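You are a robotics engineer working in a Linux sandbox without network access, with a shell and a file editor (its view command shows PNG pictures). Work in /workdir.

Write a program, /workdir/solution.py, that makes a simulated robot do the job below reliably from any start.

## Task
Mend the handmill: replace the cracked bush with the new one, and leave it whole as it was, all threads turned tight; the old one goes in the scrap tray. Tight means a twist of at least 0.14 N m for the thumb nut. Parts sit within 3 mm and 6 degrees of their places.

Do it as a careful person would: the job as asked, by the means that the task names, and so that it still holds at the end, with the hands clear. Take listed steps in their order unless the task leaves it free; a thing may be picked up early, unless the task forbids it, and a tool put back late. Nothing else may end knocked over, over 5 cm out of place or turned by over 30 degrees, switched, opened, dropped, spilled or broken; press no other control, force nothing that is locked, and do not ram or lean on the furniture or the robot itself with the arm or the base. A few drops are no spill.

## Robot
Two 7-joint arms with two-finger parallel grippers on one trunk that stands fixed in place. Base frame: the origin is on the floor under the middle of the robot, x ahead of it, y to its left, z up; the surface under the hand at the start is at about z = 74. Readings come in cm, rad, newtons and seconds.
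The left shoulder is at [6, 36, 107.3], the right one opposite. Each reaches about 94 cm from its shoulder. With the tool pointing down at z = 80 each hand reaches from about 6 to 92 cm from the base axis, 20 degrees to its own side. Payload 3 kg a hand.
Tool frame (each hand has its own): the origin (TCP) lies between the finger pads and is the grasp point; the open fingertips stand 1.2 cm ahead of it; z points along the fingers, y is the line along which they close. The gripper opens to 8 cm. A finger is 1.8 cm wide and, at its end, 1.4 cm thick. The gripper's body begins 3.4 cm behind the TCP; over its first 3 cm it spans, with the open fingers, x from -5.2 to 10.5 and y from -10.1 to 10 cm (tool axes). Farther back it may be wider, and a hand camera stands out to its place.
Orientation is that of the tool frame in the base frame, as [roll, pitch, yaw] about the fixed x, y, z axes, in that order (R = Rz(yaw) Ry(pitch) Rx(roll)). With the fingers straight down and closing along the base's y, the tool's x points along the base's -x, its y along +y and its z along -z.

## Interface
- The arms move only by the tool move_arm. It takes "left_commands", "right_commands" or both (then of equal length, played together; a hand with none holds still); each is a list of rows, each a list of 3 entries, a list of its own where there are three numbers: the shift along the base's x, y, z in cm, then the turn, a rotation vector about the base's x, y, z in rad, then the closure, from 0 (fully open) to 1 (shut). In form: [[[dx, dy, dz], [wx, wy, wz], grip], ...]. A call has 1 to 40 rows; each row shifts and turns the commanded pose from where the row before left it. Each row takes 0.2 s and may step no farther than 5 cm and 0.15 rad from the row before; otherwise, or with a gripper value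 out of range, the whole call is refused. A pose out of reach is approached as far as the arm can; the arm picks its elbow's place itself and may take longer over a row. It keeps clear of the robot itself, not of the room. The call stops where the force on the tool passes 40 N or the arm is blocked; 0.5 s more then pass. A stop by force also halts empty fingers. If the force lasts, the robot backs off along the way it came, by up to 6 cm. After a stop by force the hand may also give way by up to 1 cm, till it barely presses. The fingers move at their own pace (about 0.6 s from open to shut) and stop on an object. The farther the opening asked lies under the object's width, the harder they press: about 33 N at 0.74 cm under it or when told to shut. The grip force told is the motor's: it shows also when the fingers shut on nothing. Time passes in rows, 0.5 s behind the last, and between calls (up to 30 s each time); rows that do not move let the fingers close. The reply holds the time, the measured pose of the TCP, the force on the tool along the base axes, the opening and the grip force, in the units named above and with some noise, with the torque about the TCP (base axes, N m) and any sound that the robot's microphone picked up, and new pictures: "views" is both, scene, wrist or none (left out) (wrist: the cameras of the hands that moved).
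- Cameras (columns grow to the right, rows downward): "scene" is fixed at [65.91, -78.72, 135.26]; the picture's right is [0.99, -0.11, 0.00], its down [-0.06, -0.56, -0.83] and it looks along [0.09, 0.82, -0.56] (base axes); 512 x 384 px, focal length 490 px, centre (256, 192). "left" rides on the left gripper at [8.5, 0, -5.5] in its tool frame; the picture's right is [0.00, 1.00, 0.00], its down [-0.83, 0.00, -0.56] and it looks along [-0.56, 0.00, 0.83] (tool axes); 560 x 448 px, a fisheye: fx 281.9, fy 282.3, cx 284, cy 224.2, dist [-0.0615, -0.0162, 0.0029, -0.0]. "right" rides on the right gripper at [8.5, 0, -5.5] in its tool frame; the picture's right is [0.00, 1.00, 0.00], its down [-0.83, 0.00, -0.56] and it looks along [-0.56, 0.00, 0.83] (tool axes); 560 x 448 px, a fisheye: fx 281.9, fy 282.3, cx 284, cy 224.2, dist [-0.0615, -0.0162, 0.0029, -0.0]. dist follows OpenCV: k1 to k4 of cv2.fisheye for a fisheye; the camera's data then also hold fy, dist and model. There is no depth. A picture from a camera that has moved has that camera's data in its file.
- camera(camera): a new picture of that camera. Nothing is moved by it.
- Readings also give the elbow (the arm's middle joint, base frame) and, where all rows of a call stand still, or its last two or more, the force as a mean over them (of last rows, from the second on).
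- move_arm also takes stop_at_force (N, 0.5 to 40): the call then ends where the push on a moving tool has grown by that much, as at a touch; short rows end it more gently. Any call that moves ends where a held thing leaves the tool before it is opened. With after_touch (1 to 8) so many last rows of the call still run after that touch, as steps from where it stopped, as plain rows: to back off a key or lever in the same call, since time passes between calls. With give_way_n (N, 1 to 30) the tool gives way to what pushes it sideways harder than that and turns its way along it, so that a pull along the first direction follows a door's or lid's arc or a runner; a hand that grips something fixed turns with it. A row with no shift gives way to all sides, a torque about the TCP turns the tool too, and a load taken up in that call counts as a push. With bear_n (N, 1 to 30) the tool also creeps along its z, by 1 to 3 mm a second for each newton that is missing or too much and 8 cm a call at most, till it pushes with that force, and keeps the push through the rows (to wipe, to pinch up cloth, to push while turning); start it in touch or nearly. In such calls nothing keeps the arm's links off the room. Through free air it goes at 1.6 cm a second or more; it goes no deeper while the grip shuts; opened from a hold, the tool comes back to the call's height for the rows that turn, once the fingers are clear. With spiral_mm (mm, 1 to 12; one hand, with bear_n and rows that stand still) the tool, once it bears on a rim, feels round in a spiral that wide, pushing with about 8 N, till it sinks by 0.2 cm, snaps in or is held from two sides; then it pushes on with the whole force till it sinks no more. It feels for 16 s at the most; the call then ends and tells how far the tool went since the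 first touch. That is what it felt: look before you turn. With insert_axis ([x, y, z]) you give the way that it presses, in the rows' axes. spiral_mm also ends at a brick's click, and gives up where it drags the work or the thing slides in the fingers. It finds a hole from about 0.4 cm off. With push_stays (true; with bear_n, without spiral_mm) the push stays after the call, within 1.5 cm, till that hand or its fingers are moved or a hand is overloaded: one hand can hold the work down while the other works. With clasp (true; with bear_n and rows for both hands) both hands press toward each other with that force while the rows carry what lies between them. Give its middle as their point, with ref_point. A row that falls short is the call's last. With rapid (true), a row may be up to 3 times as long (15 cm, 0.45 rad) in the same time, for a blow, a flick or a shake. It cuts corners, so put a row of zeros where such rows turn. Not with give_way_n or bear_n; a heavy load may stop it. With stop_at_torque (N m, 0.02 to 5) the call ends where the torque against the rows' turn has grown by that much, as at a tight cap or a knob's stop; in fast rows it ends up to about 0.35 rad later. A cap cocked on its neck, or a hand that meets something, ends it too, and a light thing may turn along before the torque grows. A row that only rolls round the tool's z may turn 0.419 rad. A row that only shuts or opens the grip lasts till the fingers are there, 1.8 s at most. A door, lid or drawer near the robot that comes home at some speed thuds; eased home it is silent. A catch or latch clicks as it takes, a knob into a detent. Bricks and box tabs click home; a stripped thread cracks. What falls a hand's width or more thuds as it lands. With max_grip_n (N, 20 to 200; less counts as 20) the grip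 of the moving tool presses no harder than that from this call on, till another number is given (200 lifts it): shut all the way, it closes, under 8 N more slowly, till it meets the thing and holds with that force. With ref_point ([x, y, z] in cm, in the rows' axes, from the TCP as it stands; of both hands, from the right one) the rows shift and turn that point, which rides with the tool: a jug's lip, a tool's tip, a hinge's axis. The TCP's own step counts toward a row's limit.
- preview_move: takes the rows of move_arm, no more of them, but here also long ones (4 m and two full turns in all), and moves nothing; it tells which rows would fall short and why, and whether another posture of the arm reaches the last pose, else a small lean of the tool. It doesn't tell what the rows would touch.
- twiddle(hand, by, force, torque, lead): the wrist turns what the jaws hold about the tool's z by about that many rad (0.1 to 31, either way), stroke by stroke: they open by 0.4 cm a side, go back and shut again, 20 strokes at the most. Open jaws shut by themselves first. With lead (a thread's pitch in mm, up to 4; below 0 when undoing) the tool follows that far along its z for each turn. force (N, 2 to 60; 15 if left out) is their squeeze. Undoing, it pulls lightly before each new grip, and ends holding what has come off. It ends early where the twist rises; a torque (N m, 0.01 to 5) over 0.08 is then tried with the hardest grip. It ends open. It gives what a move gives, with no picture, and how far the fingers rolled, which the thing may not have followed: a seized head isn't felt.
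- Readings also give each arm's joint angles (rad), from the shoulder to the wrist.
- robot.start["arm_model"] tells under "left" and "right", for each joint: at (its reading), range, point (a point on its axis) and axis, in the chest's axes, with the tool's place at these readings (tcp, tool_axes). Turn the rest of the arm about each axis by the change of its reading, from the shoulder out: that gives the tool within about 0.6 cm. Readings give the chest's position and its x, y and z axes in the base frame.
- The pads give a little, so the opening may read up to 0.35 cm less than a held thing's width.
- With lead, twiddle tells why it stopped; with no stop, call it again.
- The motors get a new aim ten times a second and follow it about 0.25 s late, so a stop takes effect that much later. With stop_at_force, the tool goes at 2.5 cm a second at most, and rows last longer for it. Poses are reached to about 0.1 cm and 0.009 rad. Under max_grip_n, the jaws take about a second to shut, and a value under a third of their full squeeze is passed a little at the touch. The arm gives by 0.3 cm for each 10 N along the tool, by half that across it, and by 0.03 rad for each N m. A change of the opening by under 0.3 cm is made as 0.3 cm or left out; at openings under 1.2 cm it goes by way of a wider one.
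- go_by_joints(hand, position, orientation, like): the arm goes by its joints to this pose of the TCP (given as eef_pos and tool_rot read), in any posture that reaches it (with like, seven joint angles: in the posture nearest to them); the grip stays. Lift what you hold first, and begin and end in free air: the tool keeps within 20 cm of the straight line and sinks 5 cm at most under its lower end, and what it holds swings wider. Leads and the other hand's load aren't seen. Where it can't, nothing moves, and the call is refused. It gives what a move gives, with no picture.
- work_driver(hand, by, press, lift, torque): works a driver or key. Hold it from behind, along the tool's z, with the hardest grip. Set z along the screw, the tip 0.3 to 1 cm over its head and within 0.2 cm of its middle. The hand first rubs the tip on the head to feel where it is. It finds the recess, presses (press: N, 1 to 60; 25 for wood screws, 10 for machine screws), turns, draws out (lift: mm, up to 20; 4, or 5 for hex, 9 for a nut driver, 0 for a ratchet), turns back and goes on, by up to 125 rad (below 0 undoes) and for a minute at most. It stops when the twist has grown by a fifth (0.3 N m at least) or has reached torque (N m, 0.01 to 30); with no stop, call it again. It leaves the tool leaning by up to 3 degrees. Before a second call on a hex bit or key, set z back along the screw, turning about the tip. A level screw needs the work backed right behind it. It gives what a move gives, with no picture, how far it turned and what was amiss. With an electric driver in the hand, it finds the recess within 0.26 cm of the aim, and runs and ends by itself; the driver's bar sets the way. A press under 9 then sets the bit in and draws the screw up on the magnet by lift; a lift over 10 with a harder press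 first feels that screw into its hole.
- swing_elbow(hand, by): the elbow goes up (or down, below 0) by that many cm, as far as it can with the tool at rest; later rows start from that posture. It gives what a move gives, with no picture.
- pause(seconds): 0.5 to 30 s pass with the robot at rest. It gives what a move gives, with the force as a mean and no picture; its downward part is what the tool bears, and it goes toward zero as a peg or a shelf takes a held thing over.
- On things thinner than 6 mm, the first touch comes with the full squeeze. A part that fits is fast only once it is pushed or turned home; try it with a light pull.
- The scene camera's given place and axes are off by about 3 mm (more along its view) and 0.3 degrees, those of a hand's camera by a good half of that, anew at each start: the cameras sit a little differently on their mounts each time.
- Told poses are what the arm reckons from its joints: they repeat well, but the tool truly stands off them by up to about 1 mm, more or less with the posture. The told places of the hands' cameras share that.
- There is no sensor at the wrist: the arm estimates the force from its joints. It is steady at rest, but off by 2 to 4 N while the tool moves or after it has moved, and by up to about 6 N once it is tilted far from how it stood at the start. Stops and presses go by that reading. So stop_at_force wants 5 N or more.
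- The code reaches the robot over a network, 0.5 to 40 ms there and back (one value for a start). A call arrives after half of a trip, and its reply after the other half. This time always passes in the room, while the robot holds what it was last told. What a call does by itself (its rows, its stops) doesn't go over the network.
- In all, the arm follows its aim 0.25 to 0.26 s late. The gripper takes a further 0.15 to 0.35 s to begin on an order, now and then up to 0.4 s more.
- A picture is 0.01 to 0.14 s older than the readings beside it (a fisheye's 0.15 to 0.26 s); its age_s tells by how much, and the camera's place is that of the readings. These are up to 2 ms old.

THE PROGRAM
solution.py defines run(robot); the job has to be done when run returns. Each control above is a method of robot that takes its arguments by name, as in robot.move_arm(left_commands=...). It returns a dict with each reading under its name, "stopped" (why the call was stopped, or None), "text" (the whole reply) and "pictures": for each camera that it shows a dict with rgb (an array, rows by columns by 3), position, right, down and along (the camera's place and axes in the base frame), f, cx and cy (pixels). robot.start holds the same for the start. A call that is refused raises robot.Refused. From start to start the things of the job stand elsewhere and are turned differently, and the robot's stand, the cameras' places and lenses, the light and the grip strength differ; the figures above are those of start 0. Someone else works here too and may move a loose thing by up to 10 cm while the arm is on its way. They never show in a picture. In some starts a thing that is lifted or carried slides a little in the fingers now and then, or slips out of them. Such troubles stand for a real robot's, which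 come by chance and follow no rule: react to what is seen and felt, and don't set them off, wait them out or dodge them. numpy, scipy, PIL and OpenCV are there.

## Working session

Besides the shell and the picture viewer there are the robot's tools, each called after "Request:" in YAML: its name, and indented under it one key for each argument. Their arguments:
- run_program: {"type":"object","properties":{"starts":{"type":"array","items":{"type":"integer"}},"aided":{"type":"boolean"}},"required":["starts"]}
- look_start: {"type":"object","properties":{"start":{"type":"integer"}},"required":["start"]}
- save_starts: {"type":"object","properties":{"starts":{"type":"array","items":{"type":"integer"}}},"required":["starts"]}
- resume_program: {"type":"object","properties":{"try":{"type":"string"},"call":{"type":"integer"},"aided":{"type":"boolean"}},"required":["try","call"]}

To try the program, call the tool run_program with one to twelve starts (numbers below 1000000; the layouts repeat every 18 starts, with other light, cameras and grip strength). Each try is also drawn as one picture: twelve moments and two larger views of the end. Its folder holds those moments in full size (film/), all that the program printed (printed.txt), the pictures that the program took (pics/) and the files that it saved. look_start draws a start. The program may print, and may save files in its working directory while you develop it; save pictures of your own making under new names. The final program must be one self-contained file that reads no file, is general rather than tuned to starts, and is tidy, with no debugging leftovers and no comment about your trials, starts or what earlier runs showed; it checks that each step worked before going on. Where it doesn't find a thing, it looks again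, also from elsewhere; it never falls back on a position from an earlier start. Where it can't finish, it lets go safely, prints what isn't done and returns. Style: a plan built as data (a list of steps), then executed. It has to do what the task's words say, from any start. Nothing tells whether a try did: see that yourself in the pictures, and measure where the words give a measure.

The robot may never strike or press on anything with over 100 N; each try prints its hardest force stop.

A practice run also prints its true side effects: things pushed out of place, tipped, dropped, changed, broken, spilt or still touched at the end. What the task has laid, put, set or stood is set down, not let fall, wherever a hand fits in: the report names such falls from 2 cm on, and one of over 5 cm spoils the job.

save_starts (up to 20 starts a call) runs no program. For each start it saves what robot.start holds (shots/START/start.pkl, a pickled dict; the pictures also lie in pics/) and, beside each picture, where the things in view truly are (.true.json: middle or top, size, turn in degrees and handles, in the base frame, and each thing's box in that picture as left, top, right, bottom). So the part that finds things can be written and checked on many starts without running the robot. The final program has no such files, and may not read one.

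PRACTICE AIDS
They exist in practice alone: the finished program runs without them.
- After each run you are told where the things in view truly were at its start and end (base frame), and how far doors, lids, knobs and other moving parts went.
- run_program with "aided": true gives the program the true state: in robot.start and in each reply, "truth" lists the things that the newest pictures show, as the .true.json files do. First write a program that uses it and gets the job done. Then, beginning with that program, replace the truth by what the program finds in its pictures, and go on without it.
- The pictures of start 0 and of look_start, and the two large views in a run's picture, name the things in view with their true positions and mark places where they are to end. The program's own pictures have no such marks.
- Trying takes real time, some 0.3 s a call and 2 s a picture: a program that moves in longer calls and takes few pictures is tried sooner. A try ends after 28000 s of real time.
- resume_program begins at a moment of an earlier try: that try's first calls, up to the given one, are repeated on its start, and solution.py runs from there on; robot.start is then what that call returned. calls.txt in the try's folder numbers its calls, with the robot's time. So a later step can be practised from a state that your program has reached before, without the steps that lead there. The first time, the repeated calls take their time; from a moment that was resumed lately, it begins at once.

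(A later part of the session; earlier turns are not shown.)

```bash
cd /workdir && cat src/e_scene.py src/f_plan.py
```

```text
# ---------------------------------------------------------------- what is known of the table

FAIR_FIT, GOOD_FIT, SURE_FIT = 0.45, 0.5, 0.65
NO_SHIFT = np.zeros((1, 3))
CLUTTER_HEIGHT = 28.0
LANE = 18.0
CAMERA = np.array([8.5, 0.0, -5.5])
MOUNT_DOUBT = [0.15, 0.15, 0.25, 0.15, 0.15, 0.15]


def resting(shape, axes, place):
    """The pose of a shape that rests with these axes on a level surface, its middle over the place."""
    pose = frame(place - axes @ shape.middle, axes)
    return raised(pose, place[2] - shape.lowest(pose))


def settled(name, pose):
    """The pose that a part comes to rest in when it is let go on a level surface."""
    shape, axis = SHAPES[name], pose[:3, 2]
    slant = min(PARTS[name].rests, key=lambda rest: abs(rest - lean(pose)))
    axes = turn_onto(axis, yawed(heading(axis)) @ turn([0, slant, 0]) @ UP) @ pose[:3, :3]
    return resting(shape, axes, np.array([*apply(pose, shape.middle)[:2], shape.lowest(pose)]))


def flipped(bush):
    """The same bush with its other end taken for its top."""
    return bush @ frame(BUSH.height * UP, turn([180, 0, 0]))


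class Scene:
    """The table, and where the things on it were last seen. A part in a hand has no pose here."""

    def __init__(self):
        self.poses, self.missing, self.runner_yaw = {}, set(), None
        self.room = np.zeros(CELLS.shape[:2])
        self.fence = np.zeros((0, 3))

    def forget(self):
        self.poses, self.missing, self.runner_yaw = {}, set(), None

    def things(self, *but):
        return [Thing(SHAPES[name], pose) for name, pose in self.poses.items()
                if name not in but and name not in self.missing]

    def cloud(self, *but):
        return np.vstack([np.zeros((0, 3))] + [apply(pose, shape.skin) for shape, pose in self.things(*but)])

    def top(self):
        """The height that nothing of the job stands out above."""
        return max(self.cloud()[:, 2].max(initial=TABLE), self.floor())

    def floor(self):
        """How low a hand may go: not among the things while a tall one is missing."""
        return TABLE + (PLATEAU + RUNNER.height + 2.0 if self.missing & {'bed', 'runner'} else 0.0)

    def on_axis(self, height, yaw=0.0):
        return frame(self.poses['bed'][:3, 3] + height * UP, yawed(yaw))

    def in_tray(self, points, margin):
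        if 'tray' not in self.poses or 'tray' in self.missing:
            return np.zeros(np.shape(points)[:-1], bool)
        inside = np.abs(apply(inverse(self.poses['tray']), points)[..., :2]) < TRAY_BULK.solids[0].half[:2] - margin
        return inside.all(axis=-1)

    def place_of(self, name):
        """Where a part is: on the spindle, elsewhere on the mill, in the tray or on the table."""
        pose = self.poses[name]
        middle = apply(pose, SHAPES[name].middle)
        off_axis = level_distance(middle, self.poses['bed'][:3, 3])
        if off_axis < 0.6 and lean(pose) < 10:
            return 'spindle'
        if SHAPES[name].lowest(pose) > TABLE + 2.5 or off_axis < 9:
            return 'mill'
        return 'tray' if self.in_tray(middle, 0.5) else 'table'

    def stack(self):
        return [name for name in PARTS if name in self.poses and self.place_of(name) == 'spindle']

    def ground(self, points):
        """The height above the table of what a small part would lie on at these places."""
        height = TRAY_FLOOR * self.in_tray(points, 0.0)
        off_axis = level_distance(points, self.poses['bed'][:3, 3])
        height = np.select([off_axis < 5.9, off_axis < 9.0], [PLATEAU, 4.2], height)
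        if 'runner' in self.poses and 'runner' not in self.missing:
            runner = self.poses['runner'][:3, 3]
            height = np.where(level_distance(points, runner) < 5.4, runner[2] - TABLE + 4.2, height)
        return height

    def put(self, name, pose):
        """Notes a pose; what sits on the bed's spindle goes along with it."""
        if name == 'bed' and name in self.poses:
            for part in self.stack():
                self.poses[part] = pose @ inverse(self.poses['bed']) @ self.poses[part]
        self.poses[name] = pose
        self.missing.discard(name)

    def chart_table(self, views):
        charts = [Chart(view, 0.0, self.things()) for view in views]
        table = table_top(charts)
        taken = clutter(charts, table) if self.poses else np.zeros(table.shape, bool)
        self.room = distances(taken | ~table)
        border = CELLS[taken & (distances(~taken) < 0.8)][::3]
        self.fence = np.vstack([border + height * UP for height in np.arange(0, CLUTTER_HEIGHT, 2.0)])

    def find_bed(self, views):
        places = dark_rounds([Chart(view, 4.5) for view in views], self.room > 6)
        if not places:
            return None
        return best_fit(BED, [frame(places[0])], views, grid(5, 0.3), [0.5, 0.5, 0, 0, 0, 0], (), reaches=(3, 2))[0]

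    def fit_bed_and_mount(self, views):
        """Fits the bed and the mount that these views share; returns whether they show the bed.

        Each view alone sees the bed shifted by the mount's error, which gives the first guess of both.
        """
        mount, before, pose, others = views[0].mount, views[0].mount.copy(), self.poses['bed'], self.things('bed')
        shifts = np.vstack([grid(2.5, 0.25) + height * UP for height in np.arange(-0.9, 1.0, 0.3)])
        alone = [best_fit(BED, [pose], [view], shifts, [0.4, 0.4, 0.4, 0, 0, 0], others)[0] - pose for view in views]
        slopes = np.vstack([np.hstack([np.eye(3)[:, :2], -view.pose[:3, :3]]) for view in views])
        x, y, *error = np.linalg.lstsq(slopes, np.concatenate([shift[:3, 3] for shift in alone]), rcond=0.1)[0]
        mount[:3] += error
        pose, share = fit(BED, frame([x, y, 0]) @ pose, views, [0.4, 0.4, 0, 0, 0, 0], others, MOUNT_DOUBT)
        if share > GOOD_FIT:
            self.put('bed', pose)
        else:
            mount[:] = before
        return share > GOOD_FIT

    def find_tray(self, views):
        patches = [red_patch(Chart(view, 1.5), self.room > 2) for view in views]
        patches = [patch for patch in patches if patch is not None]
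        if not patches:
            return None
        pose, share = best_fit(TRAY, patches, views, grid(1.5, 0.3), [1, 1, 0, 0, 0, 8], self.things('tray'))
        return pose if share > 0.4 else None

    def turn_runner(self, pose, views, doubt):
        """The runner's pose from that of its round stone: finds which way its peg points."""
        guesses = [pose @ frame(axes=yawed(yaw)) for yaw in range(0, 360, 6)]
        return best_fit(RUNNER, guesses, views, NO_SHIFT, doubt, self.things('runner'), keep=4)

    def spots(self, views, name, near):
        """Places that show wood or brass where none is known to be; the plainest and nearest first."""
        height = self.ground(CELLS) + 1.5 if name != 'runner' else np.maximum(self.ground(CELLS), 4.8)
        in_tray = self.in_tray(CELLS, 1.3)
        coloured = [Thing({RUNNER: RUNNER_WOOD, TRAY: TRAY_BULK}.get(shape, shape), pose)
                    for shape, pose in self.things(name) if shape is not BED]
        total, count = 0.0, 0
        for view in views:
            chart = Chart(view, height, self.things(name))
            behind = view.on_level(view.project(chart.points), TABLE).reshape(-1, 3)
            plain = distances(~view.shows(behind, coloured).reshape(in_tray.shape)) > 1.0
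            usable = chart.open & (plain | in_tray) & (self.room[cell_of(behind)].reshape(plain.shape) > 2)
            total, count = total + ndimage.maximum_filter(warm_spots(chart, usable, in_tray), 3), count + usable
        merit = ndimage.gaussian_filter(total / np.maximum(count, 1), 1.0)
        merit *= np.minimum(self.room / 8, 1) / (1 + (level_distance(CELLS, near) / 45) ** 2)
        return [CELLS[cell] + height[cell] * UP for cell in peaks(merit, 0.02, 6, 8)]

    def identify(self, name, place, views):
        """How a part lies that the views show near the place: its pose and the share of its edges met."""
        part, others = PARTS[name], self.things(name)
        shape, reach, step = (RUNNER_STONE, 6.0, 0.35) if name == 'runner' else (part.shape, 1.8, 0.18)
        off_axis = level_distance(place, self.poses['bed'][:3, 3])
        floors = {float(self.ground(place + shift)) for shift in grid(reach, reach)}
        floors |= {floor + 0.6 for floor in floors if floor > 1 and name != 'runner'}
        guesses = [resting(shape, yawed(yaw) @ turn([0, slant, 0]), np.array([*place[:2], TABLE + floor]))
                   for floor in floors for slant in part.rests + part.leans * (max(floors) > 1)
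                   for yaw in (range(0, 360, 30 if name == 'runner' else 15) if slant % 180 else [0])]
        if off_axis < 4 + reach:
            guesses.append(self.on_axis(part.seat))
        doubt = [0.3, 0.3, 0.3, 10, 10, 0]
        pose, share = best_fit(shape, guesses, views, grid(reach, step), doubt, others, keep=8, reaches=(6, 4, 3, 2, 2))
        if shape is BUSH and lean(pose) > 90:
            pose = flipped(pose)
        return self.turn_runner(pose, views, [0.3, 0.3, 0.3, 6, 6, 4]) if name == 'runner' else (pose, share)

    def levelled(self, name, pose):
        """The pose set upright on what it stands on, where it nearly is so."""
        foot = pose[:3, 3]
        on_axis = level_distance(foot, self.poses['bed'][:3, 3]) < 0.6
        height = TABLE + (PARTS[name].seat if on_axis else self.ground(foot) * (name != 'runner'))
        if lean(pose) < 6 and abs(foot[2] - height) < 0.3:
            return frame([*foot[:2], height], turn_onto(pose[:3, 2], UP) @ pose[:3, :3])
        return pose

    def measure(self, name, view, others=()):
        """The pose of a thing that is about where it was, and the share of its edges met."""
        pose = self.poses[name]
        slant = 0 if lean(pose) < 0.5 else 4
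        doubt = [0.3, 0.3, 0.2 * bool(slant), slant, slant, 4 * (name in ('runner', 'tray'))]
        others = [*self.things(name), *others]
        pose, share = best_fit(SHAPES[name], [pose], [view], grid(1.0, 0.125), doubt, others)
        return pose, float(shows_tray(view, pose, others)) if name == 'tray' else share

    def is_credible(self, name, pose, views):
        """Whether the part is well seen, lies inside no other thing, and has its own colour."""
        middle, others = apply(pose, SHAPES[name].middle), self.things(name)
        if sum(len(outline(SHAPES[name], pose, view, others)[0]) for view in views) < 40:
            return False
        if level_distance(middle, self.poses['bed'][:3, 3]) > 2 and any(
                shape.distance(apply(inverse(at), [middle]))[0] < 0.3 for shape, at in others):
            return False
        if name == 'runner':
            return True
        points = [points[view.shows(points, others)] for view in views for points in [middle + grid(0.9, 0.3)]]
        found = np.vstack([tones_at(view, shown) for view, shown in zip(views, points)])
        bright, red, _ = np.median(found, axis=0) if len(found) else np.zeros(3)
        return red > 0.06 and (name == 'thumb nut' or (bright - 4 * red < -1.55) == (name == 'cracked bush'))

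    def hindrance(self, name, places):
        """How far a runner at these places would stand in the way to a part; a far reach lays the arm low."""
        part = self.poses[name][:3, 3]
        shoulder = SHOULDERS['left' if part[1] > 0 else 'right']
        lane = np.linspace(0, np.clip(2 * (level_distance(shoulder, part) - 68), 0, 40), 12)
        apart = [level_distance(places, part + back * towards(heading(shoulder - part))) for back in lane]
        return np.maximum(LANE - np.min(apart, axis=0), 0)

    def free_spots(self, name, start, shoulders):
        """Places on the bare table to set a part down at: (cost, place), the best first."""
        places = CELLS[::4, ::4].reshape(-1, 3)
        room, radius = self.room[cell_of(places)], SHAPES[name].solids[0].half[0]
        cost = 0.5 * level_distance(places, start) + 1.5 * np.maximum(20 - room, 0) + 999 * (room < 9)
        for other, pose in self.poses.items():
            if other == name or (other in PARTS and self.place_of(other) != 'table'):
                continue
            reach = radius + SHAPES[other].solids[0].half[0] + 10 * (other in self.missing)
            rim = level_distance(places, pose[:3, 3]) - reach
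            cost += 1.5 * np.maximum(12 - rim, 0) + 999 * (rim < 4)
            if name == 'runner' and other in PARTS:
                cost += 3 * self.hindrance(other, places)
            if level_distance(start, pose[:3, 3]) > reach + 3:
                passing = np.min([level_distance(start + share * (places - start), pose[:3, 3])
                                  for share in np.linspace(0, 1, 12)], axis=0)
                cost += 3 * np.clip(reach + 3 - passing, 0, 5)
        for shoulder in shoulders:
            cost += 1.5 * np.maximum(np.abs(level_distance(places, shoulder) - 60) - 12, 0)
        chosen = []
        for i in np.argsort(cost)[:150]:
            if cost[i] < 999 and all(level_distance(places[i], place) > 5 for _, place in chosen):
                chosen.append((cost[i], places[i]))
        return chosen[:8]


# ---------------------------------------------------------------- choosing grips and ways

HOVER = 6.5
FINGER_PLAY = 1.4
MOST_TOOL_LEAN = 56.0
STROKE = 60.0
NUT_OPENING = 3.6
ROOM = 0.2

# Shifts of the tool, in its own frame, with which its pads may still meet on a part.
PAD_SHIFTS = np.array([(x, 0, z) for x in np.arange(-1.5, 1.6, 0.25) for z in np.arange(-1.6, 0.5, 0.2)])

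# The leans that a part may be let go in at each goal, with their costs. Off upright, it tips as it will.
LEANS = {'spindle': {0: 0}, 'tray': {0: 0, 90: 5},
         'table': {0: 0, 8: 15, 16: 40, 90: 200, 100: 215, 110: 240, **dict.fromkeys((40, 56, 72, 130, 155, 180), 400)}}

# pose: of the part in the tool's frame; width: of the part between the fingers.
Load = namedtuple('Load', 'arm name pose width')

# poses: that the tool has to go through; choice: a grip, a part's pose to set it down in, or a stroke's middle.
Way = namedtuple('Way', 'cost arm poses choice')


def squared(name, pose):
    """A part's pose in the tool's frame once the flat pads have centred it and turned it square to them."""
    held, axis = apply(pose, PARTS[name].grip if name == 'runner' else SHAPES[name].middle), pose[:3, 2]
    square = turn_onto(axis, axis * ([0, 1, 0] if abs(axis[1]) > 0.71 else [1, 0, 1]))
    return frame(held * [1, 0, 1], square) @ frame(-held) @ pose


class Grip(namedtuple('Grip', 'cost arm tool pose width')):
    """The tool's pose to shut the fingers in, on a part that lies in a pose."""

    def load(self, name, rise=0.0):
        return Load(self.arm, name, squared(name, inverse(raised(self.tool, rise)) @ self.pose), self.width)


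def cheapest(option):
    return option[0]


def standing(pose):
    return lean(pose) < 6


class Planner:
    """Chooses hand poses that are in reach and clear of what the scene holds."""

    def __init__(self, scene, arms):
        self.scene, self.arms = scene, arms

    def is_clear(self, arm, tool, gap, cloud, margin, load=None, floor=TABLE):
        return (arm.clearance(tool, gap, cloud, load, floor) >= margin
                and arm.clearance(raised(tool, 2.0), gap, self.scene.fence + 2.0 * UP) >= 1.5)

    def can_work(self, arm, tool, gap, cloud, rise, spare=EASY_SLACK):
        """Whether the hand can come down to the pose from so far above it."""
        return (arm.reaches(tool, spare) and arm.reaches(backed(tool, rise), LEAST_SLACK)
                and all(self.is_clear(arm, backed(tool, height), gap, cloud, ROOM) for height in (0, 1.5, 3.5, rise)))

    def route(self, arm, goal, load=None):
        """Poses that lead to the goal: with a load as low as the things allow, without one above them all."""
        cloud = self.scene.cloud()
        if load:
            step, margin, floor, gap = 2.5, 1.1, self.scene.floor(), load.width
        else:
            step, margin, floor, gap = 4.0, 1.6, self.scene.top(), arm.opening
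        cargo = Thing(SHAPES[load.name], load.pose) if load else None
        straight = [arm.aim, *arm.way(arm.aim, goal, step)]
        inward = unit((arm.shoulder - straight[len(straight) // 2][:3, 3]) * [1, 1, 0])
        for bow in (0, 8, 16, 28):
            poses = [frame(bow * math.sin(math.pi * i / (len(straight) - 1)) * inward) @ pose
                     for i, pose in enumerate(straight)]
            lifts = [next((lift for lift in np.arange(0, 30, 0.7)
                           if self.is_clear(arm, raised(pose, lift), gap, cloud, margin, cargo, floor)), None)
                     for pose in poses]
            if None in lifts:
                continue
            heights = np.array([pose[2, 3] for pose in poses]) + lifts
            for _ in range(len(poses) ** 2):
                heights[1:-1] = np.maximum(heights[1:-1], (heights[:-2] + heights[2:]) / 2)
            poses = [raised(pose, height - pose[2, 3]) for pose, height in zip(poses, heights)]
            if all(arm.reaches(pose, TIGHT_SLACK) for pose in poses[1:-1]):
                stops = [arm.aim, poses[0], *poses, poses[-1], goal]
                return [pose for a, b in itertools.pairwise(stops) for pose in arm.way(a, b, step + 0.8, 8.2)]
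        raise Trouble('there is no clear way for the %s hand' % arm.side)

    def lookout(self, point, arms, unlike=(), apart=38.0):
        """A hand and a pose to see the point from, from another side than the views before."""
        cloud, options = self.scene.cloud(), []
        for arm, swing, tilt, back in itertools.product(arms, range(-180, 180, 30), (0, -15, 15, -30, 30),
                                                        (8, 12, 17, 23, 28)):
            axes = down(heading(point - arm.shoulder) + swing, tilt)
            tool = frame(point - back * axes[:, 2], axes)
            cost = back + 0.3 * abs(tilt) + 0.02 * abs(swing) + 0.05 * np.linalg.norm(arm.aim[:3, 3] - point)
            options.append((cost + arm.distrust, arm, tool))
        for _, arm, tool in sorted(options, key=cheapest):
            eye = apply(tool, CAMERA)
            front = point + 0.5 * UP + unit(eye - point)
            if (arm.reaches(tool)
                    and all(angle_between(eye - point, view.pose[:3, 3] - point) > apart for view in unlike)
                    and not any(shape.hides(apply(inverse(pose), eye), apply(inverse(pose), [front]))[0]
                                for shape, pose in self.scene.things())
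                    and self.is_clear(arm, tool, 8.0, cloud, 3.0, floor=self.scene.floor())):
                return arm, tool
        return None

    def grips(self, arm, name):
        """The ways to take a part as it lies, before reach and room are asked."""
        part, pose = PARTS[name], self.scene.poses[name]
        on_end = abs(lean(pose) - 90) > 55
        for pose in [pose] if on_end or part.shape is not BUSH else [pose, flipped(pose)]:
            axis = pose[:3, 2]
            if on_end:
                point = apply(pose, part.grip) if axis[2] > 0 else apply(pose, part.shape.middle) + 0.4 * UP
                base = turn_onto(UP * np.sign(axis[2]), axis) if lean(pose) % 179 > 4 else np.eye(3)
                base, yaws = base @ yawed(heading(pose[:3, 0])), range(0, 360, 15)
            else:
                point, yaws = apply(pose, part.shape.middle), range(0, 360, 90)
                base = turn_onto(towards(heading(axis)), axis) @ yawed(heading(axis))
            for yaw, (skew, roll), tilt in itertools.product(yaws, self.askews(name, on_end), range(-100, 101, 4)):
                across = not on_end and yaw % 180 == 90
                axes = yawed(skew) @ base @ down(yaw, tilt, roll)
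                slant = math.degrees(math.acos(np.clip(-axes[2, 2], -1, 1)))
                if slant > (44 if name == 'runner' else MOST_TOOL_LEAN) or (across and abs(skew) + abs(roll) > 20):
                    continue
                tool = frame(point + (0.8 * axis if part.shape is BUSH and not on_end and not across else 0), axes)
                cost = slant * (1.4 if axes[2, 0] < 0 else 1.0) + 0.03 * abs(arm.twist(tool) - 45 * arm.sign)
                cost += 8 * across + 3 * abs(skew) + 4 * abs(roll)
                if name == 'runner':
                    # Its weight turns the runner between the pads unless they close along the peg's offset.
                    lever = abs(math.cos(math.radians(yaw)))
                    cost += 10 * lever + 150 * max(lever - 0.5, 0)
                yield Grip(cost, arm, tool, pose, part.shape.height if across else part.width)

    def askews(self, name, on_end):
        """The skews and rolls by which the fingers may stand off square to a part, which then gives way."""
        if name == 'runner' or self.scene.place_of(name) == 'spindle':
            return [(0, 0)]
        skews = [] if on_end else [20, 40, 60, 80] if name == 'thumb nut' else [20]
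        return [(0, 0)] + [(side * skew, side * roll) for side in (1, -1)
                           for skew, roll in [(0, 12), (0, 24)] + [(skew, 0) for skew in skews]]

    def fitted(self, grip, name, cloud):
        """The grip, shifted as little as gives the hand room and reach; None if it then wouldn't hold."""
        arm, tool, gap = grip.arm, grip.tool, grip.width + FINGER_PLAY
        hand, axis = hand_shape(round(gap, 1)), grip.pose[:3, 2] @ tool[:3, :3]
        leeway = 0.0 if standing(grip.pose) else 0.2 * SHAPES[name].height
        pinched = np.multiply.outer([-leeway, 0, leeway], axis)[:, None] - PAD_SHIFTS
        holds = (np.abs(pinched[..., ::2] - [0, 0.25]) < [0.65, 0.76]).all(axis=2).any(axis=0)
        shifts = PAD_SHIFTS[holds & (hand.lowest(tool) + PAD_SHIFTS @ tool[2, :3] > TABLE + ROOM)]
        near = apply(inverse(tool), cloud)
        near = near[np.abs(near[:, 0]) < 14]
        apart = hand.distance(near)
        for point in near[np.argsort(apart)[:60:6]]:
            shifts = shifts[hand.distance(point - shifts) > ROOM]
        near = near[apart < 2.5]
        slacks = arm.slack(tool) - shifts @ (unit(arm.wrist(tool) - arm.shoulder) @ tool[:3, :3])
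        costs = np.linalg.norm(shifts * [20, 0, 10], axis=1) + 15 * np.maximum(EASY_SLACK - slacks, 0)
        costs *= 1 if arm.reaches(tool) else 4
        roomy = (i for i in np.argsort(costs)
                 if slacks[i] > TIGHT_SLACK and hand.distance(near - shifts[i]).min(initial=9) > ROOM)
        for i in itertools.islice(roomy, 3):
            shifted = tool @ frame(shifts[i])
            if self.can_work(arm, shifted, gap, cloud, self.rise(name, self.scene.place_of(name)), TIGHT_SLACK):
                return grip._replace(cost=grip.cost + costs[i], tool=shifted)
        return None

    @staticmethod
    def rise(name, place):
        """How far above its grip a part is clear of the spindle, and well seen."""
        return max(HOVER, SPINDLE_TIP + 1.9 - PARTS[name].seat) if place == 'spindle' else HOVER

    @staticmethod
    def stances(load, goal):
        """The leans that the hand could let a part go in at the goal: (cost, lean, the part's axes)."""
        shape, hand = SHAPES[load.name], hand_shape(round(load.width + FINGER_PLAY, 1))
        axis = down(0) @ load.pose[:3, 2]
        hinge = unit(np.cross(axis, UP)) if abs(axis[2]) < 0.9999 else np.array([0.0, 1.0, 0.0])
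        ground = PARTS[load.name].seat * (goal == 'spindle')
        for slant, cost in LEANS['spindle' if load.name == 'runner' else goal if goal in LEANS else 'table'].items():
            axes = turn((angle_between(axis, UP) - slant) * hinge) @ down(0) @ load.pose[:3, :3]
            tool = resting(shape, axes, ground * UP) @ inverse(load.pose)
            if angle_between(tool[:3, 2], -UP) <= MOST_TOOL_LEAN and hand.lowest(tool) > 0.2:
                yield cost, slant, axes

    def settings(self, load, goal, start):
        """The poses a part could be set down in at the goal: (cost, pose)."""
        part, scene, arm = PARTS[load.name], self.scene, load.arm
        if goal == 'spindle':
            spots = [(0.0, scene.on_axis(part.seat)[:3, 3])]
        elif goal == 'tray':
            spots = [(abs(x), apply(scene.poses['tray'], [x, 0, TRAY_FLOOR])) for x in (0, 2, -2)]
        else:
            spots = scene.free_spots(load.name, start, [a.shoulder for a in self.arms if a is arm or goal == 'middle'])
        for (penalty, slant, axes), (cost, place) in itertools.product(list(self.stances(load, goal))[:3], spots):
            outward = heading(place - arm.shoulder)
            best, weight, swings = outward, 0.03, np.arange(-180, 180, 15)
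            if load.name == 'runner' and goal == 'spindle':
                best, swings = scene.runner_yaw - heading(axes[:, 0]), [0]
            elif 30 < slant < 150 and goal != 'tray':
                # A lying part is easiest to stand up when its top faces the shoulder.
                best, weight = outward + 180 - heading(axes[:, 2]), 0.3
            for swing in swings:
                yield cost + penalty + weight * abs(swing), resting(part.shape, yawed(best + swing) @ axes, place)

    def placings(self, load, goal, start):
        """The ways to set a held part down at the goal, the best first."""
        cloud, rise = self.scene.cloud(load.name), self.rise(load.name, goal)
        for cost, pose in sorted(self.settings(load, goal, start), key=cheapest):
            tool = pose @ inverse(load.pose)
            if self.can_work(load.arm, tool, load.width + FINGER_PLAY, cloud, rise):
                yield Way(cost, load.arm, [raised(tool, HOVER), tool], pose)

    def transfers(self, name, goal):
        """The ways for one hand to take a part to the goal, the best first."""
        start, cloud = self.scene.poses[name][:3, 3], self.scene.cloud(name)
        at_spindle = 'spindle' in (goal, self.scene.place_of(name))
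        options, found, placings = [], [], {}
        for grip in (grip for arm in self.arms for grip in self.grips(arm, name) if arm.reaches(grip.tool, -0.8)):
            strained = not grip.arm.reaches(grip.tool)
            grip = grip._replace(cost=grip.cost + at_spindle * grip.arm.distrust + 60 * strained)
            stance = next(self.stances(grip.load(name, rise=0.5), goal), None)
            if stance:
                options.append((grip.cost + stance[0], grip))
        for _, grip in sorted(options, key=cheapest):
            grip = self.fitted(grip, name, cloud)
            if grip is None:
                continue
            load = grip.load(name)
            alike = (grip.arm.side, *np.round(load.pose[:3, 0 if name == 'runner' else 2:], 1).ravel())
            if alike not in placings:
                placings[alike] = next(self.placings(load, goal, start), None)
            if placings[alike]:
                found.append((grip.cost + placings[alike].cost, grip))
            if len(found) >= 10:
                break
        for cost, grip in sorted(found, key=cheapest):
            for placing in itertools.islice(self.placings(grip.load(name), goal, start), 1):
                yield Way(cost, grip.arm, [backed(grip.tool, HOVER), grip.tool, *placing.poses], grip)

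    def wrenches(self):
        """The ways to turn the nut clear of the peg, the best first."""
        point = apply(self.scene.on_axis(THREAD_START), PARTS['thumb nut'].grip)
        peg, cloud = heading(self.scene.poses['runner'][:3, 0]), self.scene.cloud('thumb nut')
        options = [(abs(tilt) + 3 * abs(roll) + 0.01 * abs(swing) + arm.distrust, arm,
                    frame(point, down(peg + swing, tilt, roll)))
                   for arm, swing, tilt, roll in itertools.product(
                       self.arms, range(-180, 180, 5), range(-24, 25, 4), (0, -2, 2, -4, 4, -6, 6))]
        for cost, arm, tool in sorted(options, key=cheapest):
            stroke = [spun(tool, share * STROKE) for share in (-0.5, -0.25, 0, 0.25, 0.5)]
            if (all(arm.reaches(pose, spare=0.5) for pose in stroke)
                    and all(self.is_clear(arm, pose, NUT_OPENING, cloud, 0.3) for pose in stroke)
                    and self.can_work(arm, tool, NUT_OPENING + 0.6, cloud, HOVER)):
                yield Way(cost, arm, stroke, tool)
```

```bash
cd /workdir && cat src/a_shapes.py src/d_arm.py
```

```text
"""Mends the handmill: swaps its cracked bush for the new one and puts it together again.

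Lengths are in cm and angles in degrees. Parts are found by their colours, then measured by
fitting the edges of their shapes to pictures from the hand cameras.
"""
import functools
import itertools
import math
from collections import namedtuple

import cv2
import numpy as np
from scipy import ndimage
from scipy.spatial.transform import Rotation

TABLE = 74.0
UP = np.array([0.0, 0.0, 1.0])


# ---------------------------------------------------------------- geometry

def unit(v):
    return v / np.maximum(np.linalg.norm(v, axis=-1, keepdims=True), 1e-9)


def wrap(angle):
    return (angle + 180.0) % 360.0 - 180.0


def heading(v):
    return math.degrees(math.atan2(v[1], v[0]))


def towards(angle):
    return np.array([math.cos(math.radians(angle)), math.sin(math.radians(angle)), 0.0])


def angle_between(a, b):
    return math.degrees(math.acos(np.clip(unit(a) @ unit(b), -1.0, 1.0)))


def turn(vector):
    return Rotation.from_rotvec(vector, degrees=True).as_matrix()


def yawed(angle):
    c, s = math.cos(math.radians(angle)), math.sin(math.radians(angle))
    return np.array([[c, -s, 0.0], [s, c, 0.0], [0.0, 0.0, 1.0]])


def turn_onto(a, b):
    """The shortest turn that takes direction a to direction b."""
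    axis = np.cross(a, b)
    return turn(angle_between(a, b) * (unit(axis) if np.linalg.norm(axis) > 1e-6 else np.eye(3)[0]))


def frame(origin=(0, 0, 0), axes=np.eye(3)):
    pose = np.eye(4)
    pose[:3, :3], pose[:3, 3] = axes, origin
    return pose


def inverse(pose):
    return frame(-pose[:3, :3].T @ pose[:3, 3], pose[:3, :3].T)


def apply(pose, points):
    return np.asarray(points, float) @ pose[:3, :3].T + pose[:3, 3]


def lean(pose):
    """How far a pose's z axis stands off the vertical."""
    return angle_between(pose[:3, 2], UP)


def level_distance(a, b):
    return np.linalg.norm((np.asarray(a) - b)[..., :2], axis=-1)


def grid(reach, step):
    """Level offsets that fill a disc."""
    ticks = np.arange(-round(reach / step), round(reach / step) + 1) * step
    return np.array([(x, y, 0.0) for x in ticks for y in ticks if math.hypot(x, y) <= reach + 1e-6])


# ---------------------------------------------------------------- shapes

class Solid:
    """An upright drum (one half width) or block (two) in the frame of a part."""

    def __init__(self, half, low, high, x=0.0, y=0.0):
        self.round = np.isscalar(half)
        self.half = np.append(np.broadcast_to(half, 2), (high - low) / 2)
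        self.middle = np.array([x, y, (low + high) / 2])

    def distance(self, points):
        q = np.abs(points - self.middle)
        if self.round:
            q = np.stack([np.hypot(q[:, 0], q[:, 1]), q[:, 2]], 1) - self.half[1:]
        else:
            q = q - self.half
        return np.linalg.norm(np.maximum(q, 0), axis=1) + np.minimum(q.max(axis=1), 0)

    def hides(self, eye, points, shrink):
        """Which of the points lie behind this solid as seen from the eye."""
        half, start = self.half - shrink, eye - self.middle
        ray = points - eye + 1e-9
        ends = np.sort([(-half - start) / ray, (half - start) / ray], axis=0)
        enter, leave = ends[0].max(axis=1), ends[1].min(axis=1)
        if self.round:
            a, b = (ray[:, :2] ** 2).sum(axis=1), ray[:, :2] @ start[:2]
            root = np.sqrt(np.maximum(b * b - a * (start[:2] @ start[:2] - half[0] ** 2), 0))
            enter, leave = np.maximum(enter, (-b - root) / a), np.minimum(leave, (-b + root) / a)
        return np.maximum(enter, 0) < np.minimum(leave, 1)

    def lowest(self, pose):
        slope = np.abs(pose[2, :3])
        if self.round:
            slope = np.array([math.hypot(*slope[:2]), 0.0, slope[2]])
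        return apply(pose, self.middle)[2] - slope @ self.half

    def skin(self, step=0.6):
        ticks = [np.linspace(-h, h, int(2 * h / step) + 2) for h in self.half]
        q = np.array(list(itertools.product(*ticks)))
        q = q[np.isclose(np.abs(q), self.half).any(axis=1)]
        if self.round:
            radius = np.abs(q[:, :2]).max(axis=1, keepdims=True)
            q[:, :2] = unit(q[:, :2]) * radius
        return q + self.middle


def ring(radius, z, shade=0, x=0.0):
    """Edge points of a circle: rows of place, direction and shade (1: darker inside, 0: either)."""
    a = np.linspace(0, 2 * math.pi, int(14 + 9 * radius), endpoint=False)
    c, s, zero = np.cos(a), np.sin(a), np.zeros_like(a)
    return np.stack([x + radius * c, radius * s, z + zero, -s, c, zero, shade + zero], 1)


def line(start, end, shade=0):
    start, end = np.array(start, float), np.array(end, float)
    count = int(3 + 2 * np.linalg.norm(end - start))
    return np.array([[*(start + (end - start) * (i + 0.5) / count), *unit(end - start), shade]
                     for i in range(count)])


def rectangle(half_x, half_y, z, shade=0, corner=0.0):
    sides = [((half_x, corner - half_y), (half_x, half_y - corner)),
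             ((half_x - corner, half_y), (corner - half_x, half_y))]
    return np.vstack([line((s * a[0], s * a[1], z), (s * b[0], s * b[1], z), shade)
                      for a, b in sides for s in (1, -1)])


class Shape:
    """A part with its origin under its middle: the solids it fills and the edges it shows."""

    def __init__(self, solids, edges=(), flanks=()):
        self.solids, self.flanks = solids, flanks
        self.fixed_edges = np.vstack(edges) if edges else np.zeros((0, 7))
        self.height = max(s.middle[2] + s.half[2] for s in solids)
        self.middle = solids[0].middle

    def skin(self):
        return np.vstack([s.skin() for s in self.solids] + [self.fixed_edges[:, :3]])

    def lowest(self, pose):
        return min(s.lowest(pose) for s in self.solids)

    def distance(self, points):
        return np.min([s.distance(points) for s in self.solids], axis=0)

    def hides(self, eye, points, shrink=0.0):
        return np.any([s.hides(eye, points, shrink) for s in self.solids], axis=0)

    def edges(self, eye):
        """The edges that face the eye, with the outlines of the round flanks."""
        found = [self.fixed_edges]
        for radius, low, high, x in self.flanks:
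            away = eye[:2] - (x, 0)
            spread = math.degrees(math.acos(min(1.0, radius / max(np.linalg.norm(away), 1e-6))))
            for side in (-spread, spread):
                foot = towards(heading(away) + side) * radius + (x, 0, 0)
                found.append(line(foot + low * UP, foot + high * UP))
        found = np.vstack(found)
        return found[~self.hides(eye, found[:, :3], shrink=0.04)]


PLATEAU = 5.0
NUT_SEAT = 9.9
THREAD_START = 10.7
SPINDLE_TIP = 11.2
PITCH = 0.125
PEG_OFFSET = 4.2
TRAY_FLOOR = 0.4

BED = Shape([Solid(9.0, 0, 3.6), Solid(5.9, 3.6, PLATEAU), Solid(0.4, PLATEAU, SPINDLE_TIP)],
            [ring(8.98, 4.37, 1), ring(8.05, 4.73, 1)])
RUNNER = Shape([Solid(5.45, 0, 4.2), Solid((1.12, 4.17), 4.2, 4.8), Solid(1.05, 4.2, 10.9, x=PEG_OFFSET)],
               [ring(5.57, 3.78), ring(3.06, 4.21, 1), ring(0.435, 4.8), rectangle(1.12, 4.17, 4.8)],
               [(1.05, 4.6, 10.2, PEG_OFFSET)])
RUNNER_STONE = Shape(RUNNER.solids[:1], [ring(5.57, 3.78), ring(3.06, 4.21, 1)])
RUNNER_WOOD = Shape(RUNNER.solids[1:])
NUT = Shape([Solid(1.43, 0.74, 2.1), Solid(0.95, 0, 0.74)],
            [ring(1.43, 2.1), ring(1.43, 0.74), ring(0.95, 0), ring(0.395, 2.1), ring(0.395, 0)],
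            [(1.43, 0.74, 2.1, 0), (0.95, 0, 0.74, 0)])
BUSH = Shape([Solid(1.243, 0, 3.6)],
             [ring(1.243, 3.6), ring(1.243, 0), ring(0.42, 3.6), ring(0.42, 0)],
             [(1.243, 0, 3.6, 0)])
TRAY = Shape([Solid((5.7, 4.2), 0, TRAY_FLOOR)],
             [rectangle(5.95, 4.46, 2.15, corner=0.8), rectangle(5.7, 4.2, 0, corner=0.8)])
TRAY_BULK = Shape([Solid((6.0, 4.5), 0, 2.2)])
TRAY_OPENING = np.array([(x, y, 2.0) for x in np.linspace(-5.2, 5.2, 14) for y in np.linspace(-3.7, 3.7, 10)])


@functools.lru_cache(maxsize=None)
def hand_shape(gap, whole=True):
    """The gripper in its tool frame; if not whole, only what its own camera can see of it."""
    solids = [Solid((2.0, 10.4), -10.0, -3.35)]
    for side in (1, -1):
        solids += [Solid((0.9, 0.7), -0.8, 1.2, y=side * (gap / 2 + 0.7)),
                   Solid((1.1, 1.2), -3.4, -0.6, y=side * (gap / 2 + 1.4))]
    if whole:
        solids += [Solid((1.8, 1.8), -10.0, -4.5, x=-3.6), Solid((4.7, 2.8), -11.0, -4.7, x=6.5),
                   Solid(6.5, -28.0, -10.0)]
    return Shape(solids)


# grip: where the fingers take the standing part; seat: its height above the table on the spindle;
# mouth: how far above its foot its bore begins; rests: the leans that it can come to rest in on the
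# table; leans: further ones on or against the mill.
Part = namedtuple('Part', 'shape grip width seat mouth rests leans')
PARTS = {
    'thumb nut': Part(NUT, (0, 0, 1.55), 2.8, THREAD_START, 0.0, (0, 56, 90, 180), (30, 135)),
    'runner': Part(RUNNER, (PEG_OFFSET, 0, 8.2), 2.1, PLATEAU, 3.6, (0,), (12, 25, 38)),
    'cracked bush': Part(BUSH, (0, 0, 3.2), 2.4, PLATEAU, 0.0, (0, 90), (25, 50, 70)),
    'new bush': Part(BUSH, (0, 0, 3.2), 2.4, PLATEAU, 0.0, (0, 90), (25, 50, 70)),
}
SHAPES = {'bed': BED, 'tray': TRAY, **{name: part.shape for name, part in PARTS.items()}}


# ---------------------------------------------------------------- the arms

SHOULDERS = {'left': np.array([6.0, 36.0, 107.3]), 'right': np.array([6.0, -36.0, 107.3])}
EASY_SLACK, TIGHT_SLACK, LEAST_SLACK = 0.8, 0.3, 0.2


class Trouble(Exception):
    """A step didn't go as planned; it may work when it is begun again."""


@functools.lru_cache(maxsize=20000)
def down(yaw, tilt=0.0, roll=0.0):
    """Tool axes with the fingers down and the camera behind them as seen along yaw; tilt lowers the camera."""
    return yawed(yaw) @ turn([0, -tilt, 0]) @ np.diag([-1.0, 1.0, -1.0]) @ turn([roll, 0, 0])


def raised(pose, height):
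    return frame(height * UP) @ pose


def backed(tool, height):
    """The tool raised within the plane of its pads, so that what lies between them stays between them."""
    way = UP - tool[2, 1] * tool[:3, 1]
    return frame(height * way / way[2]) @ tool


def spun(pose, angle):
    return frame(pose[:3, 3], yawed(angle) @ pose[:3, :3])


class Arm:
    """One arm: its readings, the pose it is told to hold, and what it can reach."""

    WRIST_BEHIND, WRIST_ASIDE, WRIST_RADIUS, LENGTH = 20.7, 8.8, 6.2, 71.9
    LOAD_SLIDE = 0.5

    def __init__(self, robot, side):
        self.robot, self.side = robot, side
        self.sign = 1 if side == 'left' else -1
        self.shoulder = SHOULDERS[side]
        self.home = frame([40, 44 * self.sign, 108], down(0))
        self.reply = robot.start
        self.aim, self.opening = self.pose, 8.0
        self.easy_posture = self.reading('joint angles')
        self.mount = np.zeros(6)
        self.distrust = 8.0  # the cost of fine work with this hand until its camera's mount is measured

    def reading(self, name):
        return np.array(self.reply[f'{self.side}_{name}'], float)

    @property
    def pose(self):
        return frame(self.reading('eef_pos'), Rotation.from_euler('xyz', self.reading('tool_rot')).as_matrix())

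    @property
    def gap(self):
        return float(self.reading('finger_gap'))

    @property
    def calibrated(self):
        return not self.distrust

    @property
    def is_home(self):
        return np.allclose(self.aim, self.home, atol=0.1)

    @property
    def winding(self):
        """How far the shoulder's joints have turned against each other, towards their ends (rad)."""
        return abs(self.reading('joint angles')[2])

    def outward(self, tool):
        return heading(tool[:3, 3] - self.shoulder)

    def twist(self, tool):
        """The tool's yaw as an angle from the middle of the last joint's range."""
        return wrap(heading(tool[:3, 1]) - 90 - self.outward(tool) + 45 * self.sign)

    def wrist(self, tool):
        along = tool[:3, 2]
        behind = tool[:3, 3] - self.WRIST_BEHIND * along
        back = self.shoulder - behind
        return behind + self.WRIST_ASIDE * unit(back - (back @ along) * along)

    def slack(self, tool):
        """How much farther the arm could stretch from this pose."""
        return self.LENGTH - np.linalg.norm(self.wrist(tool) - self.shoulder)

    def reaches(self, tool, spare=EASY_SLACK):
        return spare < self.slack(tool) < 44 and abs(self.twist(tool)) < 152

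    def drawn_in(self, tool):
        """The pose drawn towards the shoulder if need be, as an elbow that goes through straight is stuck."""
        return frame(max(LEAST_SLACK - self.slack(tool), 0.0) * unit(self.shoulder - self.wrist(tool))) @ tool

    def clearance(self, tool, gap, cloud, load=None, floor=TABLE):
        """The least distance of hand, wrist and forearm from the floor and the cloud's points, or of the load."""
        hand, wrist = hand_shape(round(gap, 1)), self.wrist(tool)
        least = min(hand.lowest(tool), wrist[2] - self.WRIST_RADIUS) - floor
        forearm = unit(self.shoulder - wrist)
        beside = cloud - wrist
        beside -= np.clip(beside @ forearm, 0, 35)[:, None] * forearm
        least = min(least, np.linalg.norm(beside, axis=1).min(initial=99) - self.WRIST_RADIUS)
        near = apply(inverse(tool), cloud)
        near = near[np.abs(near[:, :2]).max(axis=1) < 16]
        if len(near):
            least = min(least, hand.distance(near).min())
        if load:
            least = min(least, load.shape.lowest(tool @ load.pose) - floor - self.LOAD_SLIDE,
                        load.shape.distance(apply(inverse(load.pose), near)).min(initial=99) - self.LOAD_SLIDE)
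        return least

    def between(self, start, end, share):
        """A pose on the way from start to end; the hand turns the way its last joint allows."""
        yaws = [self.twist(tool) + self.outward(tool) - 45 * self.sign for tool in (start, end)]
        first, last = (yawed(-yaw) @ tool[:3, :3] for yaw, tool in zip(yaws, (start, end)))
        slant = turn(share * Rotation.from_matrix(last @ first.T).as_rotvec(degrees=True)) @ first
        place = start[:3, 3] + share * (end[:3, 3] - start[:3, 3])
        return self.drawn_in(frame(place, yawed(yaws[0] + share * (yaws[1] - yaws[0])) @ slant))

    def way(self, start, end, step=4.0, swing=7.5):
        """Poses from start to end, at most a step and a swing apart."""
        turned = sum(np.degrees(Rotation.from_matrix(a[:3, :3] @ b[:3, :3].T).magnitude()) for a, b in
                     itertools.pairwise(self.between(start, end, share) for share in np.linspace(0, 1, 5)))
        count = max(1, math.ceil(max(np.linalg.norm(end[:3, 3] - start[:3, 3]) / step, turned / swing)))
        return [self.between(start, end, (i + 1) / count) for i in range(count)]

    def rows(self, poses, openings):
        """The rows that lead through the poses, and the pose that the arm is told after them."""
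        rows, aim = [], self.aim
        for pose, opening in zip(poses, openings):
            shift = np.round(pose[:3, 3] - aim[:3, 3], 2)
            swing = np.round(Rotation.from_matrix(pose[:3, :3] @ aim[:3, :3].T).as_rotvec(), 3)
            rows.append([shift.tolist(), swing.tolist(), round(1 - opening / 8, 3)])
            aim = frame(aim[:3, 3] + shift, turn(np.degrees(swing)) @ aim[:3, :3])
        return rows, aim

    def follow(self, poses, openings=None, **options):
        """Moves through the poses; returns why the move was stopped, or None."""
        openings = openings or [self.opening] * len(poses)
        for first in range(0, len(poses), 40):
            rows, aim = self.rows(poses[first:first + 40], openings[first:first + 40])
            try:
                self.reply = self.robot.move_arm(**{f'{self.side}_commands': rows}, **options)
            except self.robot.Refused as refusal:
                raise Trouble('a move was refused: %s' % refusal) from refusal
            self.opening = openings[first + len(rows) - 1]
            short = 'out of reach' in self.reply['text'] or np.linalg.norm((self.pose - aim)[:3, 3]) > 1.5
            stopped = self.reply['stopped'] or ('the arm fell short' if short else None)
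            self.aim = self.pose if stopped else aim
            if stopped:
                return stopped
        return None

    def go(self, pose, step=4.0, swing=7.5, **options):
        return self.follow(self.way(self.aim, pose, step, swing), **options)

    def feel(self, height, force=7.0, step=0.25):
        """Moves straight up or down by this much; returns whether something was touched."""
        return bool(self.go(raised(self.aim, height), step, stop_at_force=force))

    def settle(self, pose, point=(0, 0, 0)):
        """Corrects the aim until the readings show a point of the tool's frame where the pose has it."""
        for gain in (0.8, 0.55, 0.4):
            error = apply(pose, point) - apply(self.pose, point)
            if np.linalg.norm(error[:2]) < 0.06 and abs(error[2]) < 0.12:
                return
            self.go(frame(gain * error) @ self.aim, step=1.0)

    def set_fingers(self, opening):
        self.follow([self.aim], [opening])

    def unwind(self):
        """Goes home by the joints, into an easy posture, if it can. It needs much free air."""
        try:
            self.reply = self.robot.go_by_joints(
                hand=self.side, position=self.home[:3, 3].tolist(), like=self.easy_posture.tolist(),
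                orientation=Rotation.from_matrix(self.home[:3, :3]).as_euler('xyz').tolist())
        except self.robot.Refused:
            return
        self.aim = self.pose if self.reply['stopped'] else self.home

    def previews_well(self, poses):
        """Whether the arm could go through all these poses from where it stands."""
        stops = [pose for start, end in itertools.pairwise([self.aim, *poses]) for pose in self.way(start, end, 15, 20)]
        rows, _ = self.rows(stops, [self.opening] * len(stops))
        try:
            return 'every row is in reach' in self.robot.preview_move(**{f'{self.side}_commands': rows[:40]})['text']
        except self.robot.Refused:
            return False

    def look(self):
        """Lets the hand come to rest and takes a picture with its camera."""
        self.follow([self.aim] * 2, views='wrist')
        picture = self.reply['pictures'].get(self.side) or self.robot.camera(camera=self.side)['pictures'][self.side]
        return View(picture, self.mount, Thing(hand_shape(round(self.gap, 1), False), self.pose))
```

```bash
cd /workdir && ls runs/031_start1533 runs/031_start1533/film; cat runs/031_start1533/printed.txt; wc -l runs/031_start1533/log.txt; cat dev/harness.py
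```

```text
runs/031_start1533:
calls.txt
film
film.png
log.txt
pics
printed.txt
rec.pkl
solution.py

runs/031_start1533/film:
00_0s.png
01_47s.png
02_104s.png
03_200s.png
04_293s.png
05_409s.png
06_569s.png
07_791s.png
08_1035s.png
09_1290s.png
10_1510s.png
11_1745s.png
356  the runner slipped out of the fingers
405  the runner slipped out of the fingers
626  the runner is nowhere to be seen
856  the runner is nowhere to be seen
1065  the runner is nowhere to be seen
1283  the runner is nowhere to be seen
1496  the runner is nowhere to be seen
1734  the runner is nowhere to be seen
1745 Not done: put the runner back; put the thumb nut back a
1118 runs/031_start1533/log.txt


# ======================= dev harness =======================
import time, pickle, traceback
np.set_printoptions(precision=2, suppress=True, linewidth=220)
_LOG = open('log.txt', 'w'); _S = dict(clock=0.0, truth={}, n=0); _REC = []
_NAMES = {'bed': 'bed stone', 'runner': 'runner stone', 'tray': 'scrap tray'}
_print = print
def log(*a): _print('%6.1f' % _S['clock'], '#%d' % _S['n'], *a, file=_LOG, flush=True)
def print(*a):
    log('>>>', *a)
    if a[0] == '   ' or a[0].startswith(('Not', 'Done')): _print('%.0f' % _S['clock'], *[str(x)[:45].strip() for x in a])
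def _note(r):
    t = r.get('truth')
    if r.get('pictures'):
        _S['fresh'] = set()
        for x in t or []:
            if 'centre' in x: _S['truth'][x['name']] = x; _S['fresh'].add(x['name'])
    if 'clock' in r: _S['clock'] = r['clock']
class _Robot:
    def __init__(s, r): s._r = r; s.start = r.start; s.Refused = r.Refused; _note(r.start)
    def __getattr__(s, k):
        def call(**kw):
            r = getattr(s._r, k)(**kw); _S['n'] += 1; _note(r)
            if k == 'move_arm':
                h = 'left' if 'left_commands' in kw else 'right'
                extra = [x for x in r['text'].split('\n') if not x.startswith(('left_', 'right_', 'clock', 'chest', 'pictures')) and 'joints allow' not in x and x != r['stopped']]
                log('     mv', h[0], len(kw[h + '_commands']), {a: b for a, b in kw.items() if 'comm' not in a} or '', r[h + '_eef_pos'], 'F', r[h + '_wrist_force'], 'Tz', r[h + '_ft_torque'][2], 'gap', r[h + '_finger_gap'], (r['stopped'] or '')[:100], extra or '')
            if k == 'go_by_joints': log('UNWIND', kw['hand'], r[kw['hand'] + '_joint angles'], r[kw['hand'] + '_eef_pos'], r['stopped'])
            if k == 'preview_move' and 'every' not in r['text']: log('     preview', r['text'][:160])
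            return r
        return call
def _vs(name, pose):
    t = _S['truth'].get(_NAMES.get(name, name))
    if t is None or pose is None: return ''
    c = apply(pose, [0, 0, {'bed': 5.6, 'tray': 1.1, 'runner': 5.45}.get(name, SHAPES[name].height / 2)])
    return 'est %s lean %.1f yaw %.0f | err %s tilt %s yaw %s%s' % (c, lean(pose), heading(pose[:3, 0]), c - t['centre'], t['tilt'], t['yaw'], '' if t['name'] in _S['fresh'] else ' (stale)')
def _tool(t): return '%s yaw %.0f slant %.0f%s' % (t[:3, 3], wrap(heading(t[:3, 1]) - 90), angle_between(t[:3, 2], -UP), ' camdown' if t[2, 0] < -0.02 else '')
def _hook(cls, name, tell):
    f = getattr(cls, name); static = isinstance(cls.__dict__[name], staticmethod)
    def g(*a, **k):
        t0 = time.process_time(); r = f(*a, **k); dt = time.process_time() - t0
        m = tell(r, *a, **k)
        if m is not None: log(name, m, '(%.1fs)' % dt if dt > 1 else '')
        return r
    setattr(cls, name, staticmethod(g) if static else g)
_bf = best_fit
def best_fit(*a, **k):
    r = _bf(*a, **k); _S['share'] = r[1]; return r
_look = Arm.look
def _look2(s):
    v = _look(s); v.n = _S['n']
    _REC.append(dict(n=_S['n'], side=s.side, mount=s.mount.copy(), tool=s.pose, gap=s.gap, poses=dict(_J[0].scene.poses), missing=set(_J[0].scene.missing), load=_J[0].load and (_J[0].load.name, _J[0].load.pose), truth={k: _S['truth'][k] for k in _S['fresh']}))
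    return v
Arm.look = _look2
_J = []; _init = Job.__init__
def _init2(s, r): _init(s, r); _J.append(s)
Job.__init__ = _init2
_hook(Scene, 'measure', lambda r, s, n, *a: '%s q%.2f %s' % (n, r[1], _vs(n, r[0])))
_hook(Scene, 'identify', lambda r, s, n, p, v: '%s at %s q%.2f %s' % (n, p, r[1], _vs(n, r[0])))
_hook(Scene, 'spots', lambda r, s, v, n, near: '%s %s' % (n, [p.round(0).tolist() for p in r]))
_hook(Scene, 'find_bed', lambda r, *a: _vs('bed', r)); _hook(Scene, 'find_tray', lambda r, *a: _vs('tray', r))
_hook(Scene, 'turn_runner', lambda r, *a: 'q%.2f %s' % (r[1], _vs('runner', r[0])))
_hook(Job, 'measure_bed', lambda r, s, a: '%s %s %d views %s' % (a.side, a.mount, len(r or []), _vs('bed', s.scene.poses['bed'])))
_hook(Job, 'measure_load', lambda r, s: '%s q%.2f inhand %s %s' % (s.load.name, _S['share'], s.load.pose[:3, 3], _vs(s.load.name, s.load.arm.pose @ s.load.pose)))
_hook(Job, 'slow_stroke', lambda r, a, m, o: '%s %s mean %.2f force %s' % (r[0], r[1], r[1].mean(), a.reading('finger_force')))
_hook(Scene, 'is_credible', lambda r, *a: None if r else 'NO'); _hook(Job, 'nut_height', lambda r, s, a: '%.2f q%.2f %s' % (r, _S['share'], _vs('thumb nut', s.scene.poses['thumb nut'])))
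_hook(Job, 'choose', lambda r, s, o: str(r and (r.arm.side, _tool(r.poses[1]) + ' cost %.0f' % r.cost)))
_pd = Job.put_down
def _pd2(s, g, t):
    log('put_down', s.load.name, g, t[:3, 3], 'lean %.0f' % lean(t)); return _pd(s, g, t)
Job.put_down = _pd2
_hook(Planner, 'route', lambda r, s, a, g, l=None: '%s to %s top %.1f q %s' % (a.side, _tool(g), max(p[2, 3] for p in r), a.reading('joint angles')[:3]))
_run = run
def run(robot):
    try: (globals().get('scenario') or _run)(_Robot(robot))
    except Exception: log(traceback.format_exc()); _print(traceback.format_exc()[-600:])
    finally:
        sc = _J[0].scene
        pickle.dump(dict(rec=_REC, room=sc.room.astype(np.float16), fence=sc.fence.astype(np.float16)), open('rec.pkl', 'wb')); _LOG.close()
```

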